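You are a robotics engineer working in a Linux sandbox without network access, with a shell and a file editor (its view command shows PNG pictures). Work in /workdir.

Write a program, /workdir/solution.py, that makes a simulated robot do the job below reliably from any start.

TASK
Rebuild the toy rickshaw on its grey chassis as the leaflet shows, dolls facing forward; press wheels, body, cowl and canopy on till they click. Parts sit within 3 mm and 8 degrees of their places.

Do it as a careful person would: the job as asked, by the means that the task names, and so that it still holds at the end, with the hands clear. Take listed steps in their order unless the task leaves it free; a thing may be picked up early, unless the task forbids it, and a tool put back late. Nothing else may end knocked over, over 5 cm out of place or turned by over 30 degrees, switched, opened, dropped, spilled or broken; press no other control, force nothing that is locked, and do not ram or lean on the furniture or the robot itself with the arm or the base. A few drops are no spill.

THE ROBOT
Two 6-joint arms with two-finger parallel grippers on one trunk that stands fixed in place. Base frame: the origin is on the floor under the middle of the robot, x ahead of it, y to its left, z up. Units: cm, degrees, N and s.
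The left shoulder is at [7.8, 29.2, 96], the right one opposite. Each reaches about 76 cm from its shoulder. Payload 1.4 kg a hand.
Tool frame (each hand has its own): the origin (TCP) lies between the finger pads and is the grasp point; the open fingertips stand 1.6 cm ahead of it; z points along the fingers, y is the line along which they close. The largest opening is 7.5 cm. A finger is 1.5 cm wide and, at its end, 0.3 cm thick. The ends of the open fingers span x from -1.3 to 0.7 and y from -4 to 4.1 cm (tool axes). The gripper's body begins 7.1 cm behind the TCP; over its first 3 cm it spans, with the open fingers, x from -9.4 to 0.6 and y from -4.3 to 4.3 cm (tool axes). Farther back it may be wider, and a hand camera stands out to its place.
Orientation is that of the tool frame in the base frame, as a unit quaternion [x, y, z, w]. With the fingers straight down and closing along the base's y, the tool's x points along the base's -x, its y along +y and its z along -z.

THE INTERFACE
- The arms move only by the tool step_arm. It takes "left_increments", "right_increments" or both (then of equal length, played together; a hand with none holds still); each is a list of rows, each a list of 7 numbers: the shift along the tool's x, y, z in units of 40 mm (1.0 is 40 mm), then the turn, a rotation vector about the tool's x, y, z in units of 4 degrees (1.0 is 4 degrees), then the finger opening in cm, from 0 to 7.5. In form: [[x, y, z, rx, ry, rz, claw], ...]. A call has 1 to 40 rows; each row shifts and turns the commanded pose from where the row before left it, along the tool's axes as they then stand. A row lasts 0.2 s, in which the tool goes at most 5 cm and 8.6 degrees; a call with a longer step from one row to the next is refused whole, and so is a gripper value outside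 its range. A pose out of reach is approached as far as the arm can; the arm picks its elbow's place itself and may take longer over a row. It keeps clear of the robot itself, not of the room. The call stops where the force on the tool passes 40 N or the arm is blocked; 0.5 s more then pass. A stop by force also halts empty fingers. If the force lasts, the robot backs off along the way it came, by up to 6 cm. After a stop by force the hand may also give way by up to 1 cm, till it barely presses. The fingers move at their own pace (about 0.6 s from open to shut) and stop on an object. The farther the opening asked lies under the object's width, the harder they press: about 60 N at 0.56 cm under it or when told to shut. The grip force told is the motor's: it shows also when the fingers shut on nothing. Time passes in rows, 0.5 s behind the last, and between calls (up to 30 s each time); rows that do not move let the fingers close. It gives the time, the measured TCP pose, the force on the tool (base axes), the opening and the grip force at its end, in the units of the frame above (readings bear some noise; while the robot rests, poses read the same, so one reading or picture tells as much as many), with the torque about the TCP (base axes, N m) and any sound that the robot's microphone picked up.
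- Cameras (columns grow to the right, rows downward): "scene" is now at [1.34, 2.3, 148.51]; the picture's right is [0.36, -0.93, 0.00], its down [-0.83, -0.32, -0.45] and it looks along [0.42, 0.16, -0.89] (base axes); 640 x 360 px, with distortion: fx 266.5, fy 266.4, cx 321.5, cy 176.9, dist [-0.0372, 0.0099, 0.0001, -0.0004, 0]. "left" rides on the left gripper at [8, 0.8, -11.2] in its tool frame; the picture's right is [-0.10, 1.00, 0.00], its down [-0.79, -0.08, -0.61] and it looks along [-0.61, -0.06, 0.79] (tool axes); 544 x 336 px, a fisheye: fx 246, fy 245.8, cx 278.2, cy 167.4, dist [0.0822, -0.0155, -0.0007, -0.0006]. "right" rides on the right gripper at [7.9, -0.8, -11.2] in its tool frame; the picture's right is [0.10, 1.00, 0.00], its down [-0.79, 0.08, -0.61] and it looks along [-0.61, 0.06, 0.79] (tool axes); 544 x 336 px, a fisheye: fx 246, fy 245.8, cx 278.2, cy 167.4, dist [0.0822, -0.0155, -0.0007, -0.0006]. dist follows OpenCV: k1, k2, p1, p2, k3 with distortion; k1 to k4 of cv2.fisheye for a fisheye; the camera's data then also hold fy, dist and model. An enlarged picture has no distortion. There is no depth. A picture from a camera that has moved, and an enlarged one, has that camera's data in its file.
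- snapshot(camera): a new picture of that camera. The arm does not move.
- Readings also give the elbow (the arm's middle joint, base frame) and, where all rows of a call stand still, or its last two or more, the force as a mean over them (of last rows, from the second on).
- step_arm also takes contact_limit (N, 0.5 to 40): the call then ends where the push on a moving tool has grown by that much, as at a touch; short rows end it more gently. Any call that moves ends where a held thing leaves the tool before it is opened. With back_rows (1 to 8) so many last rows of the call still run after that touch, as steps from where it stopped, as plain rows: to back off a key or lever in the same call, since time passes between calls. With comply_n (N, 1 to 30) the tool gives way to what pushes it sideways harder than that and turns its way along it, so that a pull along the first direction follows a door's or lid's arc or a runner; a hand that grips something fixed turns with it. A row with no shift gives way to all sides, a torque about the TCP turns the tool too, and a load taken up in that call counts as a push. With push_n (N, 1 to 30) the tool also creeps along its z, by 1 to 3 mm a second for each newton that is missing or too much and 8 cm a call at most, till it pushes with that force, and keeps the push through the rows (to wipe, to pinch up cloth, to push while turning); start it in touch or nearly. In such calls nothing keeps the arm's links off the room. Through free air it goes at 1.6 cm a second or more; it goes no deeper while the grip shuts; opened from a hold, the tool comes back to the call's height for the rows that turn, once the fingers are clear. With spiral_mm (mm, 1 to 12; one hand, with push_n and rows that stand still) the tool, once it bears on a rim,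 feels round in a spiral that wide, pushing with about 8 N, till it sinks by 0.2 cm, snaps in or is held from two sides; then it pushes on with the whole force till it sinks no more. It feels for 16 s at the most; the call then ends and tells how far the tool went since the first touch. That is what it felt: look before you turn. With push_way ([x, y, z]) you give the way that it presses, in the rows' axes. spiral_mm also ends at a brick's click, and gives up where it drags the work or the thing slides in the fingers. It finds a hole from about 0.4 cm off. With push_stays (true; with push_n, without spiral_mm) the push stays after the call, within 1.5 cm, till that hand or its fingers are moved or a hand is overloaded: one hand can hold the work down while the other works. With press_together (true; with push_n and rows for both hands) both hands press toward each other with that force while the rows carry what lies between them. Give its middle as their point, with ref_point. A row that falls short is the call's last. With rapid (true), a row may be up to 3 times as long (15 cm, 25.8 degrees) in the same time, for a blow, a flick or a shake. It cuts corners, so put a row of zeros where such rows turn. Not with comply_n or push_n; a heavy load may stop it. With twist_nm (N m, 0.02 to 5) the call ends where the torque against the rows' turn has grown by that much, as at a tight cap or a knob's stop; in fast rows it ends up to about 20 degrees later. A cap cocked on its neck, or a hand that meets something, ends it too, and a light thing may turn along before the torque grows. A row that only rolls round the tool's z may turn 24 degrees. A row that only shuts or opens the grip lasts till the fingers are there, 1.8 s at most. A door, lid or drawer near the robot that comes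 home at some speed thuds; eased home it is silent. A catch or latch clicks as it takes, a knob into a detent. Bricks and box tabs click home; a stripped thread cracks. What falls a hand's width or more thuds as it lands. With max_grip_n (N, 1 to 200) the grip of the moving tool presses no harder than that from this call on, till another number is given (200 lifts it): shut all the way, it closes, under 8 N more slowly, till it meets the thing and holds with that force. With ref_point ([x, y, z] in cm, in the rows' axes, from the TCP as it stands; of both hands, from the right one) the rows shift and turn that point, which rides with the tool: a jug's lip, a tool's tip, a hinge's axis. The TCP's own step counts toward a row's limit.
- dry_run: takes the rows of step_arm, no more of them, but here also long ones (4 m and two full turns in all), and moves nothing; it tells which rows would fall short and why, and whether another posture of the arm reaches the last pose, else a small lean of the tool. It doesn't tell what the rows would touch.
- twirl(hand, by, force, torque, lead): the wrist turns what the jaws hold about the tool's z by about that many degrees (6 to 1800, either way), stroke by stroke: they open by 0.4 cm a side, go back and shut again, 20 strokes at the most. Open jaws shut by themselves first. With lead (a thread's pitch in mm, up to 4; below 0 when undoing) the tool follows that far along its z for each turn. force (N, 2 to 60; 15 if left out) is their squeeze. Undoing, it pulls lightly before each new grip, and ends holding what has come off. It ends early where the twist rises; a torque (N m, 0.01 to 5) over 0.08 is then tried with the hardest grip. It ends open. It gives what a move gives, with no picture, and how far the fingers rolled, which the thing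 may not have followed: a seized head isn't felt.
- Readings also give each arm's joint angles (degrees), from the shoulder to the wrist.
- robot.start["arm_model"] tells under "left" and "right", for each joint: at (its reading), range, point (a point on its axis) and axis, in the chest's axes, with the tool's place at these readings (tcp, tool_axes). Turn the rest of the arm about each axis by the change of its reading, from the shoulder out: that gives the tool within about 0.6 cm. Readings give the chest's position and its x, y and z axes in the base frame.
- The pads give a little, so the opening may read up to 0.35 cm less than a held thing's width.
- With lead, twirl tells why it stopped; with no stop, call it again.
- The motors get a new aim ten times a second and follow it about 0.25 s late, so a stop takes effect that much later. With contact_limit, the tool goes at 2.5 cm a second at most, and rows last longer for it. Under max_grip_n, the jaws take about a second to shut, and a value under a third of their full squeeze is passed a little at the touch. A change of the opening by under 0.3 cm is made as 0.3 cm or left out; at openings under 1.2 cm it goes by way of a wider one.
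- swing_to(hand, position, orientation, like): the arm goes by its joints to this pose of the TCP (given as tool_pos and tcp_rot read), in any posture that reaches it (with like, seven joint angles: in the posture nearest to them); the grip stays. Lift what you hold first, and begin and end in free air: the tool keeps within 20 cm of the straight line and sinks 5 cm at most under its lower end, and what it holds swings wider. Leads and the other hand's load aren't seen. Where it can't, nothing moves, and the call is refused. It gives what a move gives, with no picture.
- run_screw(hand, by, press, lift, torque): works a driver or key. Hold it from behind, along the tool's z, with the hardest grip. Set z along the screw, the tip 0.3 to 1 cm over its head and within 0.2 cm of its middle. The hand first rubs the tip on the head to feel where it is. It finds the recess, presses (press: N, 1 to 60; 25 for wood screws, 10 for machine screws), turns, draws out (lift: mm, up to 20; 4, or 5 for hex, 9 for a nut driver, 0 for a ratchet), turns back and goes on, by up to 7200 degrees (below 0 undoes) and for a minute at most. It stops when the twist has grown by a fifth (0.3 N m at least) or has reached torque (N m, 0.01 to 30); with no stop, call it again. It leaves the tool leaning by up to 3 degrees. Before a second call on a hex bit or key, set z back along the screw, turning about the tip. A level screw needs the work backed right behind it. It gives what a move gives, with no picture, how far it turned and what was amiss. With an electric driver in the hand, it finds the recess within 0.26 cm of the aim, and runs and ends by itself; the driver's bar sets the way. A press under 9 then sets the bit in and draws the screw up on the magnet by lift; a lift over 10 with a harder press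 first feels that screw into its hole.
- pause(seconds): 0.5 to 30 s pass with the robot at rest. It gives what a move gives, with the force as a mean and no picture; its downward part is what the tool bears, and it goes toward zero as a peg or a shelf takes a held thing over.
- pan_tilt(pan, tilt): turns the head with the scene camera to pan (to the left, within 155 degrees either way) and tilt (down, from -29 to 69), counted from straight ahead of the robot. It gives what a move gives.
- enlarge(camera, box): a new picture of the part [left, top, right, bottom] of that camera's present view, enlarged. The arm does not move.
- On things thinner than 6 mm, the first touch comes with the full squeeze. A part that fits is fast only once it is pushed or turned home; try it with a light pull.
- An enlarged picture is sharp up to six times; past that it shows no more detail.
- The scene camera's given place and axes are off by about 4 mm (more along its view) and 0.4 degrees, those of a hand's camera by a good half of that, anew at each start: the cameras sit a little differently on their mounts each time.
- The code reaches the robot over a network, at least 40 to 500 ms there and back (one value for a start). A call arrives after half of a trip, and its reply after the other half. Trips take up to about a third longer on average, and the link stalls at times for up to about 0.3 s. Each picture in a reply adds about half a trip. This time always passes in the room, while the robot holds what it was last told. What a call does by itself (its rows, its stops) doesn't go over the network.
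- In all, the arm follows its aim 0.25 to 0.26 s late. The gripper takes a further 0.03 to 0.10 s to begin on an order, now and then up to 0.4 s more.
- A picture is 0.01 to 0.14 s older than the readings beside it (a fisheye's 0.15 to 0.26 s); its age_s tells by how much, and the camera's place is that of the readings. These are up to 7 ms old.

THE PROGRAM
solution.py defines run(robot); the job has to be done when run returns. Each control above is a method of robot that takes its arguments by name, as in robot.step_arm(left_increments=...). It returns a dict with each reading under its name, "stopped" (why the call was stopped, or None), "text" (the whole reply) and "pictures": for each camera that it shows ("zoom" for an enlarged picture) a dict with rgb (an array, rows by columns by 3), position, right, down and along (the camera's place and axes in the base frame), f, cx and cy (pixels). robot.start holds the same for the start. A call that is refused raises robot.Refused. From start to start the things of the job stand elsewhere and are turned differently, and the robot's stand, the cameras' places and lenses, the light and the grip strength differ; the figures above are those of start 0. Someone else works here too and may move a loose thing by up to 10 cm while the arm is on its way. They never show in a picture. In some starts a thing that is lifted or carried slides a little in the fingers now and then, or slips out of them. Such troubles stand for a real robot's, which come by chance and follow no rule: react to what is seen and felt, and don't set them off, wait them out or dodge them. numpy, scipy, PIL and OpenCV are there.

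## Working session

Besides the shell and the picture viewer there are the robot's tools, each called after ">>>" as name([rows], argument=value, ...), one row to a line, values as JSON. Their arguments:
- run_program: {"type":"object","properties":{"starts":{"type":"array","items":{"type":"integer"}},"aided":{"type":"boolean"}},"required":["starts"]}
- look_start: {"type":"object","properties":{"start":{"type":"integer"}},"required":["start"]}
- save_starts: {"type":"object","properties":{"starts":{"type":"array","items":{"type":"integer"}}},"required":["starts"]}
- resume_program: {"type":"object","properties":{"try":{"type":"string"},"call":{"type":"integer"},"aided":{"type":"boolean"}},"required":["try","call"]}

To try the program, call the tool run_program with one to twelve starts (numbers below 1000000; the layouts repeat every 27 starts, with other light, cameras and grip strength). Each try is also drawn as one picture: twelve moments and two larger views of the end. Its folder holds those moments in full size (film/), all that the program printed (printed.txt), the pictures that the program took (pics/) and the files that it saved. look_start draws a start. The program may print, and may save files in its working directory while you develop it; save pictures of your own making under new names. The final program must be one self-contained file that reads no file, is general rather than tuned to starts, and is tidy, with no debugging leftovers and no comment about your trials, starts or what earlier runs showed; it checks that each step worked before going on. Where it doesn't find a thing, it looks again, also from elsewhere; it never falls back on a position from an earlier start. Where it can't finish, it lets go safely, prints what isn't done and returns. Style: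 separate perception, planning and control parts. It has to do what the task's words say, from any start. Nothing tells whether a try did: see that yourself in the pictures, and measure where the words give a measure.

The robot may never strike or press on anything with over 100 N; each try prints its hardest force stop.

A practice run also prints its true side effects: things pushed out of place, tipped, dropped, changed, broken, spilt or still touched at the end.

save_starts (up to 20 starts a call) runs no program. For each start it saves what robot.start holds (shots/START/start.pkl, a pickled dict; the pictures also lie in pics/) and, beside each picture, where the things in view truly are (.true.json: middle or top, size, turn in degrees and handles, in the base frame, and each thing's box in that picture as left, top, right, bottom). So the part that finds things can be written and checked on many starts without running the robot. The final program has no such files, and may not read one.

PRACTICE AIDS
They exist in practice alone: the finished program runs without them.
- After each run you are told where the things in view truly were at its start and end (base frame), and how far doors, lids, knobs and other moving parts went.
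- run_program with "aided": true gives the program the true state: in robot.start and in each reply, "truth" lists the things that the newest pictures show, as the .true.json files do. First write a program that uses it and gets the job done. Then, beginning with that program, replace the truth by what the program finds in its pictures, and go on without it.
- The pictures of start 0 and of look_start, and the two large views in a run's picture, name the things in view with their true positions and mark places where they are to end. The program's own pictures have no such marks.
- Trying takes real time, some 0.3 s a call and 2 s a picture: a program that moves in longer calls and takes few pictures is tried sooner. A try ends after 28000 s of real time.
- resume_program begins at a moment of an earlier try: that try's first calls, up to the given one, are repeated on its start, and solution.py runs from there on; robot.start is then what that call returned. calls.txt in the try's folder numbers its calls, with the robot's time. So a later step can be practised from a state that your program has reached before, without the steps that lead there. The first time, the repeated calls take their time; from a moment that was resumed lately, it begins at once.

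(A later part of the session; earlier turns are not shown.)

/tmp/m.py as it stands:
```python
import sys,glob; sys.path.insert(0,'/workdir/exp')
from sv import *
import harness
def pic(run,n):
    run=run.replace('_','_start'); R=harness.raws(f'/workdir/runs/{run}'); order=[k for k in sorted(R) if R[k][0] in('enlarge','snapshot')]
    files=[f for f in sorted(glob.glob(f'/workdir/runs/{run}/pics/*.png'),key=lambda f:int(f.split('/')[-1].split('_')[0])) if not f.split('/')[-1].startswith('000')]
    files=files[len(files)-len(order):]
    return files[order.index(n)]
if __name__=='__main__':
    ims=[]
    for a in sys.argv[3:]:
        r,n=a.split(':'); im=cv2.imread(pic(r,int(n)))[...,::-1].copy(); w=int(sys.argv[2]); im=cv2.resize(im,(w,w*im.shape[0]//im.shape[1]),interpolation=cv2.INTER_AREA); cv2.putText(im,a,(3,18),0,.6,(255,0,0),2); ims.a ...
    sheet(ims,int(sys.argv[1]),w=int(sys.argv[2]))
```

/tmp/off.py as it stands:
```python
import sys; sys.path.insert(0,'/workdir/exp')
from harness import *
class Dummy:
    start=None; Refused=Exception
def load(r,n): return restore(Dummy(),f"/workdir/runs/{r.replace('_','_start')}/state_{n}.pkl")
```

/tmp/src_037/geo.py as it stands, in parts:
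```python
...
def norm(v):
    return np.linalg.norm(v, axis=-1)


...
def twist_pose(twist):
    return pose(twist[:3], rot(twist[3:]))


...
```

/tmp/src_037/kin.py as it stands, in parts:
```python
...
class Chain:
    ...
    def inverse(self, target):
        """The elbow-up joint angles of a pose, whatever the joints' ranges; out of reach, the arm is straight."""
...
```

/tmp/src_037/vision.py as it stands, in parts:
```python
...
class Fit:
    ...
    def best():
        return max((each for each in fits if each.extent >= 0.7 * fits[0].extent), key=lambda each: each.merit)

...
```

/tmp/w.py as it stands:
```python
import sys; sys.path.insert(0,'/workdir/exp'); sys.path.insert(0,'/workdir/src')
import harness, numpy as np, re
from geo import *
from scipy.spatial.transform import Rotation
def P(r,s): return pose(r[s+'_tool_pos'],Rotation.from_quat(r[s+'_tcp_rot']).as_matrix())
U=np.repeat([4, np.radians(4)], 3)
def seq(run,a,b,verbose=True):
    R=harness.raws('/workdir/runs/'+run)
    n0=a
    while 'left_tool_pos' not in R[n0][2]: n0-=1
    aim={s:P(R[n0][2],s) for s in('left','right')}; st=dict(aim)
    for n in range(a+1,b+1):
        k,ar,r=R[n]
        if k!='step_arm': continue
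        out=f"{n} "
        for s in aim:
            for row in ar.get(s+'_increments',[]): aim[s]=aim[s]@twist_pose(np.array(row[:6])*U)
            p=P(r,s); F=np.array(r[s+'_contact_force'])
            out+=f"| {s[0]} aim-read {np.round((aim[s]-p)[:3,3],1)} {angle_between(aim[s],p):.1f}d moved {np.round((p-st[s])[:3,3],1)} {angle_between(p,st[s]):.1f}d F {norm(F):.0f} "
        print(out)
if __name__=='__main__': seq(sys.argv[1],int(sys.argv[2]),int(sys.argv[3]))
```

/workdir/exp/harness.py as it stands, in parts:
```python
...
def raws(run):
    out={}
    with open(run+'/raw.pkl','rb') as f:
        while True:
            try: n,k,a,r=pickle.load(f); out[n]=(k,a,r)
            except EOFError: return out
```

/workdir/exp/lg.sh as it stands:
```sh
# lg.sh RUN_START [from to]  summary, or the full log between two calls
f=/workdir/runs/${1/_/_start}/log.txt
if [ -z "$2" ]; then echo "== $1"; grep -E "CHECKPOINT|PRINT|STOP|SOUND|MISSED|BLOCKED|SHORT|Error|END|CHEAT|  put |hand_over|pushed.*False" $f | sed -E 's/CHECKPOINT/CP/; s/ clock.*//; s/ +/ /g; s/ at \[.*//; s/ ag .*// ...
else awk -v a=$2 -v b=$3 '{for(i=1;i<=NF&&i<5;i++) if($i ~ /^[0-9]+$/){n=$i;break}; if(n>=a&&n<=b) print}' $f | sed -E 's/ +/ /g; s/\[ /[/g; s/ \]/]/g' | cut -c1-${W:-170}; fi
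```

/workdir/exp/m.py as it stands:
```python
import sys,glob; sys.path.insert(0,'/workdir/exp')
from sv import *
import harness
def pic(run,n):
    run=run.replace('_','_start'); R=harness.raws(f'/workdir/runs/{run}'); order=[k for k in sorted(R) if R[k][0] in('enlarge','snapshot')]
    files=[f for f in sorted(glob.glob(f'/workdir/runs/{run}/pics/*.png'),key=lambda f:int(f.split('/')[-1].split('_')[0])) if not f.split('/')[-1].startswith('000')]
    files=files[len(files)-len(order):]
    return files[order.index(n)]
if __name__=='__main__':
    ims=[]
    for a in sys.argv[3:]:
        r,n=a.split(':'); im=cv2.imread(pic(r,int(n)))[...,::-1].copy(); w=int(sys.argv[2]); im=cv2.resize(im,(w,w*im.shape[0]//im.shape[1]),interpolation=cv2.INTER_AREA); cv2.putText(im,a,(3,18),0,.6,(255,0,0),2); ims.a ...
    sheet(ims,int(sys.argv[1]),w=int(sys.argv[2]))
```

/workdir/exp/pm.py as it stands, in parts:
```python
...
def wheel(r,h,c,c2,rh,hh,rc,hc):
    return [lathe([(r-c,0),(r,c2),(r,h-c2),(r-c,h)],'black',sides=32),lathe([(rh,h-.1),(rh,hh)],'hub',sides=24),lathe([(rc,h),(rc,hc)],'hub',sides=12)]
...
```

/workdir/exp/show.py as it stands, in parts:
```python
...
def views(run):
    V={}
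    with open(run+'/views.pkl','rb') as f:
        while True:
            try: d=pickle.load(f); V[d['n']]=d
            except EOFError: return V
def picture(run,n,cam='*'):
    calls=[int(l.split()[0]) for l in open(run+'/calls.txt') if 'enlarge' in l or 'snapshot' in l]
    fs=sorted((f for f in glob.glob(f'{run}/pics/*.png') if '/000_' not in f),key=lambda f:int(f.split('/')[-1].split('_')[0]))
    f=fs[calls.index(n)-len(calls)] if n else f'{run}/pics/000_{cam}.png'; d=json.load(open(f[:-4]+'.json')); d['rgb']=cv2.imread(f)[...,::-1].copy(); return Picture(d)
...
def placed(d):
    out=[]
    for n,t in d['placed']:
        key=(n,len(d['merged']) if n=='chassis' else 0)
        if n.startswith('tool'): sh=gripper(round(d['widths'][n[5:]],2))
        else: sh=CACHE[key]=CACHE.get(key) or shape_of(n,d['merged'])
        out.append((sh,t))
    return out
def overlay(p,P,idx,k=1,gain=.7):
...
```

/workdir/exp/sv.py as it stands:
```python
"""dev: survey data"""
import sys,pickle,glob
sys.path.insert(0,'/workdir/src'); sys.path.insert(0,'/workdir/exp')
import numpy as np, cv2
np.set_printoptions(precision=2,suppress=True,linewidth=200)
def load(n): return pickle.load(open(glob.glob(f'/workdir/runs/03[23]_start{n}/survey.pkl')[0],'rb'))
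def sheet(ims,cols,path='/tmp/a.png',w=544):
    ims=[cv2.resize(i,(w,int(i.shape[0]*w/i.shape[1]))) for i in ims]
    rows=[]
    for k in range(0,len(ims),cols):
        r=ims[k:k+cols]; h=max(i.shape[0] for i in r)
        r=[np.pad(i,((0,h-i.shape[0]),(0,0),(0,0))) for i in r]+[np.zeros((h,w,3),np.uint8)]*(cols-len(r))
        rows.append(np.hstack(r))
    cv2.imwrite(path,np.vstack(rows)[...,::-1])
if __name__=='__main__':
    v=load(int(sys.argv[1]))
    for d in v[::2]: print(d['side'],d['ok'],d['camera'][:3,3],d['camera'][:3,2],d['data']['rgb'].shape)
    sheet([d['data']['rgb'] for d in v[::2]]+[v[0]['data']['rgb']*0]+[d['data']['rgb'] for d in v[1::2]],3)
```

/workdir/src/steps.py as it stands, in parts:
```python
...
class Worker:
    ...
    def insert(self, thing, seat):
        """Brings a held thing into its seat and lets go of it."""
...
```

```bash
cd /workdir; cat > /tmp/w3.py <<'E'
exec(open('/tmp/w.py').read().split("def seq")[0])
exec(open('/tmp/off.py').read())
import glob
job=load('042_10',184); CH={h.side:h.chain for h in job.rig.hands}; print(CH['right'].limits.tolist())
rows=[]
for run in sorted(glob.glob('/workdir/runs/042_start*')+glob.glob('/workdir/runs/037_start*')):
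    L=open(run+'/log.txt').read(); R=harness.raws(run)
    for a,b,ok in re.findall(r"push (\d+) wheel.*?pushed (\d+) (\w+)",L,re.S):
        a,b=int(a),int(b); n0=a
        while 'left_tool_pos' not in R[n0][2]: n0-=1
        aim={s:P(R[n0][2],s) for s in('left','right')}; best=None
        for n in range(a+1,b+1):
            k,ar,r=R[n]
            if k!='step_arm': continue
            for s in aim:
                for row in ar.get(s+'_increments',[]): aim[s]=aim[s]@twist_pose(np.array(row[:6])*U)
            p=P(r,'right'); d=norm((aim['right']-p)[:3,3])
            if best is None or d>best[0]: best=(d,CH['right'].inverse(aim['right']),CH['right'].inverse(p),norm(r['right_contact_force']))
        if best[0]>9.4: print(run[-11:],a,ok,'%.1f'%best[0],'aim',best[1].round(),'diff',(best[1]-best[2]).round(),'F %.0f'%best[3])
E
python /tmp/w3.py
```

```text
[[-148.0, 173.0], [-88.0, 118.0], [2.0, 133.0], [-88.0, 88.0], [2.0, 178.0], [-118.0, 118.0]]
/037_start2 162 True 9.5 aim [ 57.  55.  87. -35. 108.  75.] diff [  1.  -1.  -1. -14.  -7.   7.] F 18
/037_start2 208 True 11.7 aim [  53.   60.   95.  -77.   61. -103.] diff [ -0.  -2.  -0. -21.   0.  -7.] F 21
/037_start2 320 True 11.7 aim [  61.   65.   87.  -73.   87. -101.] diff [  0.  -2.  -1. -20.   2.  -8.] F 22
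/037_start2 367 True 11.8 aim [ 60.  61.  91. -77. 132.  84.] diff [  1.  -3.  -2. -18.  -5.   8.] F 24
/037_start3 189 False 13.8 aim [  60.   74.   70.  -81.  115. -109.] diff [  0.  -3.  -1. -25.  -0. -10.] F 2
/037_start4 331 True 10.7 aim [  50.   60.   96.  -74.   43. -103.] diff [  0.  -2.  -2. -18.  -2.  -7.] F 20
/037_start6 156 True 10.5 aim [ 40.  61.  87. -53.  42.  79.] diff [  1.  -3.  -2. -18.  -8.  14.] F 32
042_start10 202 True 12.1 aim [  59.   46.  113.  -55.  100. -100.] diff [  1.  -2.  -1. -21.  -5. -12.] F 24
/042_start5 198 True 9.6 aim [  54.   55.  105.  -69.   59. -101.] diff [ -0.  -2.  -0. -17.  -1.  -6.] F 18
/042_start5 274 True 11.5 aim [  59.   66.   91.  -81.   84. -105.] diff [  0.  -2.  -2. -19.  -1.  -8.] F 20
/042_start7 254 False 13.4 aim [  57.   43.  112.  -48.   88. -114.] diff [  0.  -1.  -1. -24.  -1. -10.] F 2
/042_start8 238 True 11.8 aim [  58.   43.  108.  -40.   97. -110.] diff [  1.  -1.  -2. -20.  -8. -10.] F 24
/042_start9 235 False 12.7 aim [  62.   49.  106.  -59.  108. -116.] diff [  1.  -2.  -2. -22.  -3. -14.] F 22
/042_start9 417 True 9.5 aim [ 45.  36. 104. -46.  95.  63.] diff [  1.  -1.  -1. -14.  -9.   7.] F 20
```

```bash
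cd /workdir; grep -hE "SEATS|PRINT" runs/042_start9/log.txt runs/042_start11/log.txt | cut -c1-230; W=150 bash exp/lg.sh 042_11 518 523 | grep -E "verify|see"; W=150 bash exp/lg.sh 042_9 655 659 | grep -E "verify|see"
```

```text
PRINT 303 Trying to mount wheel 3: the wheel does not go home
PRINT 305 Trying to mount wheel 3: the left hand has no free way
  SEATS 575 sea 0.02/0 TRUE sea y0
  SEATS 620 sea 0.03/1 ben 0.08/0 TRUE sea y0 ben y0
  SEATS 659 sea 0.03/1 ben 0.66/2 han 0.03/1 TRUE sea y1 ben y0 han y-1
PRINT 659 Trying to mount the handlebar: the bench does not sit right
  SEATS 706 sea 0.04/1 ben 0.06/0 han 0.03/1 TRUE sea [-0.3  0.  -0. ] y0 ben y0 han y-3
  SEATS 769 sea 0.02/1 ben 0.07/0 han 0.04/3 dri 0.05/1 TRUE sea y0 ben y0 han y-3 dri y0
  SEATS 809 sea 0.02/1 ben 0.09/0 han 0.05/3 dri 0.05/1 pas 0.03/1 TRUE sea y0 ben y0 han y-3 dri y0 pas y0
  SEATS 859 sea 0.01/0 ben 0.09/0 han 0.05/3 dri 0.06/1 pas 0.03/1 can 0.26/1 TRUE sea y0 ben y0 han y-3 dri y0 pas y0 can y-1
  SEATS 876 sea 0.02/0 ben 0.09/0 han 0.05/3 dri 0.06/1 pas 0.03/1 TRUE sea y0 ben y0 han y-3 dri y0 pas [-0.1  0.2 -0. ] y0 can y0
  SEATS 909 sea 0.03/0 ben 0.08/0 han 0.03/3 dri 0.05/1 pas 0.03/1 sui 0.03/0 TRUE sea y0 ben y0 han y-3 dri y0 pas [-0.1  0.2 -0. ] y0 can y0 sui y0
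PRINT 911 The rickshaw is built.
  SEATS 444 sea 0.03/0 TRUE sea y0
  SEATS 485 sea 0.03/1 ben 0.08/1 TRUE sea [-0.2 -0.  -0. ] y0 ben y0
  SEATS 522 sea 0.06/0 ben 1.05/1 han 0.02/1 TRUE sea [-0.2 -0.  -0. ] y0 ben y0 han y-1
PRINT 522 Trying to mount the handlebar: the bench does not sit right
  SEATS 566 sea 0.06/0 ben 0.30/14 han 0.02/1 TRUE sea [-0.2 -0.  -0. ] y0 ben [ 0.1 -0.   0.3] y0 t14 han y-1
PRINT 566 Trying to mount the bench: the bench does not sit right
  SEATS 616 sea 0.07/0 ben 0.03/0 han 0.03/0 TRUE sea [-0.2 -0.  -0. ] y0 ben y0 han y-1
  SEATS 663 sea 0.08/0 ben 0.03/0 han 0.05/1 dri 0.02/1 TRUE sea [-0.2 -0.  -0. ] y0 ben y0 han y-1 dri y0
  SEATS 710 sea 0.08/0 ben 0.08/1 han 0.06/1 dri 0.04/1 pas 0.02/1 TRUE sea [-0.2 -0.  -0. ] y0 ben y0 han y-1 dri y0 pas y1
  SEATS 753 sea 0.07/0 ben 0.07/1 han 0.07/1 dri 0.04/2 pas 0.02/2 can 0.20/1 TRUE sea [-0.2 -0.  -0. ] y0 ben y0 han y-1 dri y0 pas y0 can y0
  SEATS 771 sea 0.06/1 ben 0.07/1 han 0.06/0 dri 0.04/2 pas 0.02/2 TRUE sea [-0.2  0.  -0. ] y0 ben y-1 han y-1 dri y-1 pas y0 can y0
  SEATS 807 sea 0.08/0 ben 0.08/1 han 0.07/0 dri 0.05/2 pas 0.03/4 sui 0.06/0 TRUE sea [-0.2 -0.1 -0. ] y0 ben y-1 han y-1 dri y-1 pas y0 can y0 sui y0
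PRINT 809 The rickshaw is built.
 see 522 l chassis ag 0.75 0.75 0.75 ext 40 sur 0.7 [0. -0.01 0.02 -0.05 0.04 0.34]
 see 522 r chassis ag 0.88 ext 54 sur 0.5 [0.02 -0.04 -0.01 -0.04 0.01 0.07]
 see 522 l seat ag 0.95 ext 8 sur 0.7 [-0.02 0. 0. 0.08 0.19 -0.51]
 see 522 r seat ag 0.90 ext 7 sur 0.6 [-0. -0. 0.02 -0. -0.04 -0.06]
 verify 522 seat True 0.95/8 0.72/7 0.96/8 0.90/6
 see 522 r bench ag 0.69 ext 7 sur 3.6 [-0.61 -0.11 0.9 -0.08 -0.14 -0.12]
 see 522 l bench hidden ag 0.00 ext 0 sur 0.0 [0. 0. -0. -0. -0. 0.]
 verify 522 bench True 0.00/0 0.38/9 0.00/0 0.69/7
 see 522 r handlebar ag 0.83 ext 10 sur 0.7 [0.01 0. 0.03 0.02 0.29 -0.52]
 see 522 l handlebar ag 0.95 ext 5 sur 0.8 [-0.03 0.01 0.02 -0.1 -0.08 -0.17]
 verify 522 handlebar True 0.96/5 0.83/10 0.83/10 0.95/5
 see 659 l chassis ag 0.75 0.79 0.79 ext 41 sur 1.3 [0.04 0.04 0.02 0.08 0. 0.53]
 see 659 r chassis ag 0.92 ext 47 sur 1.1 [0.03 -0.09 0. -0.14 -0.03 0.27]
 see 659 r seat ag 0.94 ext 8 sur 0.4 [0.01 -0.01 0.02 0.03 0.01 -0.12]
 see 659 l seat ag 0.97 ext 8 sur 0.2 [-0. -0. 0. 0.1 0.04 -0.11]
 verify 659 seat True 0.97/8 0.94/8 0.94/8 0.97/8
 see 659 r bench ag 0.98 ext 4 sur 2.4 [-0.53 0.05 0.46 0.06 1.89 -0.01]
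 see 659 l bench hidden ag 0.40 ext 1 sur 1.4 [-0. -0. -0. 0. -0. -0.]
 verify 659 bench True 0.53/3 0.66/3 0.72/2 0.98/4
 see 659 r handlebar ag 0.94 ext 9 sur 0.7 [-0.02 0.02 0.01 -0.16 0.01 -0.97]
 see 659 l handlebar ag 0.92 ext 5 sur 0.8 [-0.01 0. 0.02 -0.07 -0.06 -0.09]
 verify 659 handlebar True 0.90/5 0.94/9 0.94/9 0.92/5
```

```bash
cd /workdir; sed -n 1,30p exp/show.py; python exp/m.py 2 600 042_11:521 042_11:522 042_9:658 042_9:659; cp /tmp/a.png /tmp/b.png
```

```text
"""show.py RUN N...  overlays of the belief on the pictures of these calls -> /tmp/a.png"""
import sys,json,glob; sys.path.insert(0,'/workdir/exp')
from harness import *
import cv2
def rundir(r): return glob.glob(f'/workdir/runs/*{r}')[-1] if '_' not in r[:1] else r
def views(run):
    V={}
    with open(run+'/views.pkl','rb') as f:
        while True:
            try: d=pickle.load(f); V[d['n']]=d
            except EOFError: return V
def picture(run,n,cam='*'):
    calls=[int(l.split()[0]) for l in open(run+'/calls.txt') if 'enlarge' in l or 'snapshot' in l]
    fs=sorted((f for f in glob.glob(f'{run}/pics/*.png') if '/000_' not in f),key=lambda f:int(f.split('/')[-1].split('_')[0]))
    f=fs[calls.index(n)-len(calls)] if n else f'{run}/pics/000_{cam}.png'; d=json.load(open(f[:-4]+'.json')); d['rgb']=cv2.imread(f)[...,::-1].copy(); return Picture(d)
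CACHE={}
def placed(d):
    out=[]
    for n,t in d['placed']:
        key=(n,len(d['merged']) if n=='chassis' else 0)
        if n.startswith('tool'): sh=gripper(round(d['widths'][n[5:]],2))
        else: sh=CACHE[key]=CACHE.get(key) or shape_of(n,d['merged'])
        out.append((sh,t))
    return out
def overlay(p,P,idx,k=1,gain=.7):
    im=cv2.resize((255*(p.rgb[...,::-1]/255.)**gain).astype(np.uint8),None,fx=k,fy=k,interpolation=cv2.INTER_CUBIC)
    for i in idx:
        o=Outline(p,*P[i],[x for j,x in enumerate(P) if j!=i],500)
        if not len(o): continue
        o.search(3); gap,m=o.match(np.zeros(len(o)),1.5)
```

View /tmp/b.png

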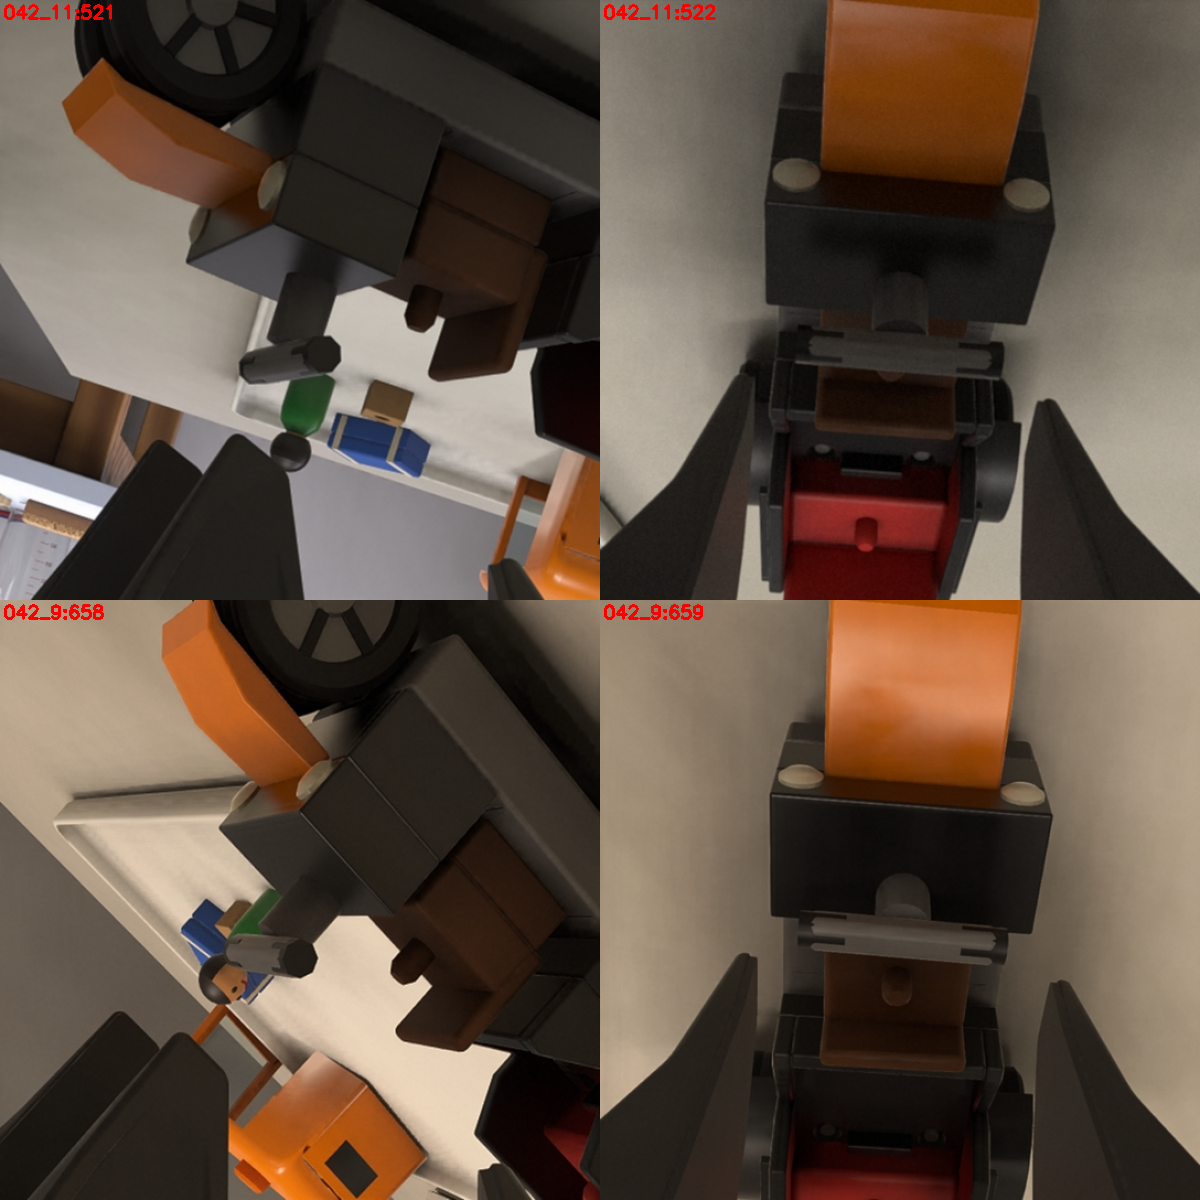

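```bash
cd /workdir; cat > /tmp/o.py <<'E'
import sys; sys.path.insert(0,'/workdir/exp')
from show import *
def ov(run,n,name,k=2):
    run=f'/workdir/runs/{run}'; d=views(run)[n]; p=picture(run,n); P=placed(d); i=[x for x,_ in d['placed']].index(name)
    c=[t for x,t in d['placed'] if x=='chassis'][0]
    P[i]=(P[i][0],c@MOUNTS[name][1])
    return cv2.resize(overlay(p,P,[i],k,.5),(800,800))[400:]
cv2.imwrite('/tmp/a.png',np.vstack([ov('042_start11',522,'bench'),ov('042_start9',659,'bench')]))
E
python /tmp/o.py; grep -n "BENCH" -A8 src/parts.py | head -24
```

```text
73:BENCH = Shape([box((-1.83, 1.06), 2.05, (0, 1.3), "red", 0.16), box((-1.83, -1.12), 2.05, (1.27, 4.03), "red", 0.22),
74-               peg(0, 0, 1.3, 2.09, "red")],
75-              [((-1.475, 0, 3.2), "y", 4.1, 0), ((-0.4, 0, 0.65), "y", 4.1, 0.5), ((-1.475, 0, 3.2), "x", 0.71, 0.5),
76-               ((0, 1.3, 0.65), "z", 1.3, 2), ((0, -1.3, 0.65), "z", 1.3, 2)])
77-HANDLEBAR = Shape([lathe([(0.15, -0.9), (0.245, -0.77), (0.245, 0)], "steel", sides=12, trust=0.5),
78-                   lathe([(0.495, 0), (0.495, 1.21)], "lead"), lathe([(0.317, -1.8), (0.317, 1.8)], "lead", (0, 0, 1.51), "y", 12)],
79-                  [*(((x, 0, 1.5), "y", 3.4, 0.5 + 5 * abs(x)) for x in (-0.15, 0, 0.15)), ((0, 0, 1.5), "x", 0.62, 1.5),
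80-                   ((0, 0, 0.65), "x", 0.98, 0), ((0, 0, 0.55), "y", 0.98, 1.5), ((0, 0, 0.45), "z", 2.7, 3),
81-                   *(((0, y, 1.5), "z", 0.62, abs(y)) for y in (-1.5, -1.15, 1.15, 1.5))], alike=2)
```

View /tmp/a.png

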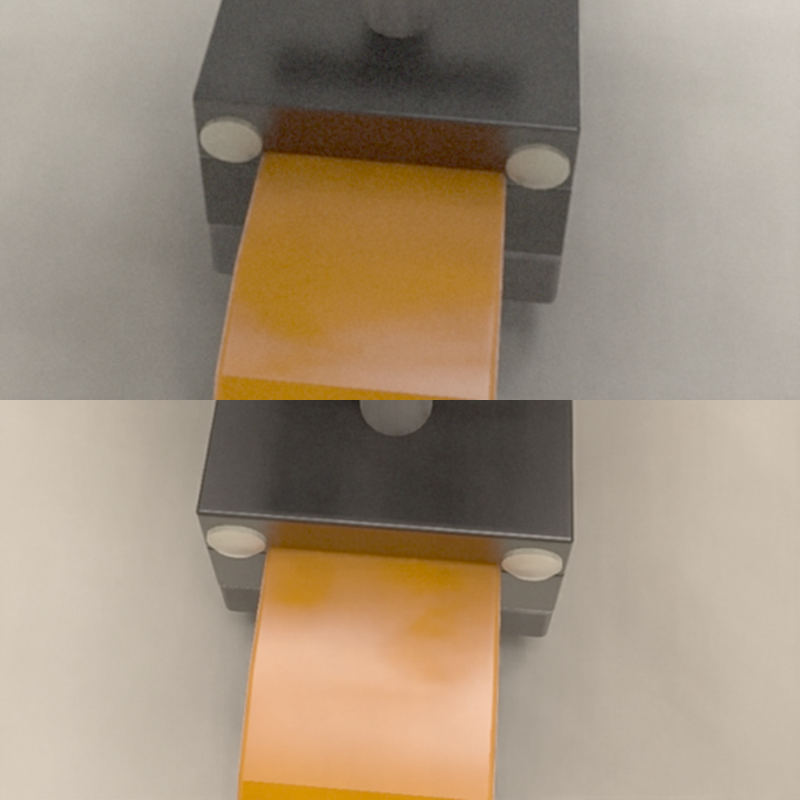

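```bash
cd /workdir; sed -i 's/\[400:\]/[:330]/' /tmp/o.py; python /tmp/o.py
```

```text
(no output)
```

View /tmp/a.png

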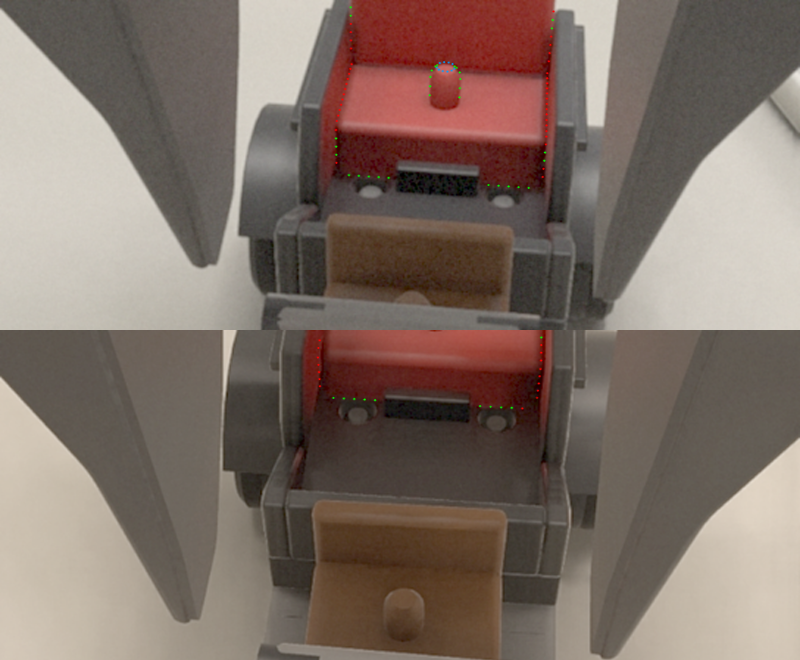

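```bash
cd /workdir; for r in 7 8 5 9 11; do echo == $r; grep -E "CANOPY|PRINT|SOUND [789]" runs/042_start$r/log.txt | sed -E 's/ +/ /g; s/\[ /[/g; s/ \]/]/g; s/sea.*han/han/; s/dri y-?[0-9] //; s/pas (\[[^]]*\] )?y-?[0-9] //; s/CANOPY //; s/([ [-])0\./\1./g' | cut -c1-110; done
```

```text
== 7
 780 [-.67 -.25 4.11 .02 .49 -.12] han y0 can [-.7 -.4 4.] y0
 783 [-.42 .03 2.72 .03 -.02 -.32] han y0 can [-.4 -.1 2.6] y0
 787 [-.38 .04 .93 -.11 -.04 -.16] han y0 can [-.3 -.1 .9] y0
 793 [-.11 .11 .86 -.03 .13 -.04] han y0 can [-. -.1 .8] y1
 800 [.01 -.1 .41 1.24 1.79 -.06] han y0 can [.2 -.3 .3] y1 t3
PRINT 801 Trying to mount the canopy: the canopy does not sink into its place
 820 [-.28 .06 4.01 -.46 -.24 .07] han y0 can [-.2 -. 4.] y1
 823 [-.24 -.03 2.52 -.6 -1.16 -.6] han y0 can [-.2 -.1 2.6] y1
 829 [-.43 -.11 1.06 -.15 .2 .06] han y0 can [-.3 -.2 1.1] y1 t2
 835 [-.18 -.05 .62 -.23 .15 .24] han y0 can [-.2 -.1 .7] y1 t2
 842 [-.05 .01 .1 -1.15 -1.22 -.63] han y0 can y0
 SOUND 860 snap
PRINT 903 The rickshaw is built.
== 8
 703 [-.54 .21 3.71 -.18 .31 -.1] han y0 can [-.5 .1 3.6] y0
 707 [-.41 -.13 2.66 -.07 .01 -.03] han y0 can [-.3 -.2 2.6] y0
 714 [-.28 -.05 1.14 .1 -.15 -.02] han y0 can [-.2 -.2 1.1] y0
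 720 [-.02 .01 .89 .12 -.03 .27] han y0 can [.1 -.1 .8] y1
 727 [.03 -.13 .35 1.13 2.73 -.65] han y0 can [.3 -.2 .3] y0 t3
PRINT 728 Trying to mount the canopy: the canopy does not sink into its place
 747 [-.23 .01 4.14 1.11 -1.06 .19] han y0 can [-.2 -. 4.1] y1 t2
 751 [-.3 -.13 2.62 -.08 -.15 .19] han y0 can [-.2 -. 2.5] y1
 756 [-.21 .22 1.1 .82 -2.18 .39] han y0 can [-.2 .2 .9] y0
 762 [-.09 -.06 .83 -.04 .46 -.08] han y0 can [. -. .6] y0 t2
 769 [.01 . .44 1.42 .91 .22] han y0 can [.2 -. .3] y0 t2
 774 [.02 .03 .41 1.22 .96 .12] han y0 can [.2 -. .3] y0 t2
PRINT 775 Trying to mount the canopy: the canopy does not sink into its place
 803 [-.12 -.15 3.95 -.3 .17 .61] han y-1 can [-. -.1 3.9] y0
 806 [-.28 -.1 2.61 -.39 -.31 .35] han y-1 can [-.3 -.1 2.5] y0
 813 [-.31 -.02 1.12 .16 -.17 -.14] han y-1 can [-.3 -.1 1.] y0
 819 [-.11 .11 .65 .25 .14 .07] han y-1 can [-. .1 .6] y0
 826 [-.1 .02 .23 .99 -.76 .29] han y-1 can y0
 SOUND 842 snap
PRINT 884 The rickshaw is built.
== 5
 803 [-.42 -.03 4.18 -.1 -.35 .35] han y1 can [-.4 -. 4.] y0
 806 [-.42 -.13 2.5 -.08 .04 -.19] han y1 can [-.4 -.1 2.4] y0
 812 [-.36 -.07 1.14 -.11 .03 .08] han y1 can [-.3 -. 1.1] y0
 818 [-.13 -.08 .69 -.07 .1 .23] han y1 can [-.1 -.1 .6] y0
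 824 [-.03 -.01 .15 -.01 -.24 .19] han y1 can y0
 SOUND 839 snap
PRINT 878 The rickshaw is built.
== 9
PRINT 303 Trying to mount wheel 3: the wheel does not go home
PRINT 305 Trying to mount wheel 3: the left hand has no free way
PRINT 659 Trying to mount the handlebar: the bench does not sit right
 827 [-.11 -.16 3.63 .69 -.69 .08] han y-3 can [-.1 -.1 3.6] y0
 830 [-.45 .03 2.72 .24 .16 .05] han y-3 can [-.4 .2 2.7] y0
 837 [-.33 .04 1.13 -.25 .04 -.16] han y-3 can [-.4 .2 1.1] y-1
 843 [. .1 .61 -.02 -.32 .08] han y-3 can [-. .4 .5] y0
 849 [-.06 -.06 .35 -3.2 1.59 -.65] han y-3 can [.1 .4 .3] y-1 t3
 854 [-.03 -.23 .19 -.79 -.51 -.22] han y-3 can y-1
 SOUND 872 snap
PRINT 911 The rickshaw is built.
== 11
PRINT 522 Trying to mount the handlebar: the bench does not sit right
PRINT 566 Trying to mount the bench: the bench does not sit right
 729 [-.25 -.29 4.09 .24 -.06 -.4] han y-1 can [-.3 -.3 4.] y0
 732 [-.46 .01 2.47 .16 .16 .24] han y-1 can [-.6 .1 2.4] y1
 739 [-.32 .11 1.09 .22 -.14 .09] han y-1 can [-.4 .1 1.] y0
 745 [-.04 -.01 .75 -.04 -.19 -.14] han y-1 can [-.1 . .7] y0
 748 [.01 -.13 .18 -.61 -.28 .05] han y-1 can y0
 SOUND 767 snap
PRINT 809 The rickshaw is built.
```

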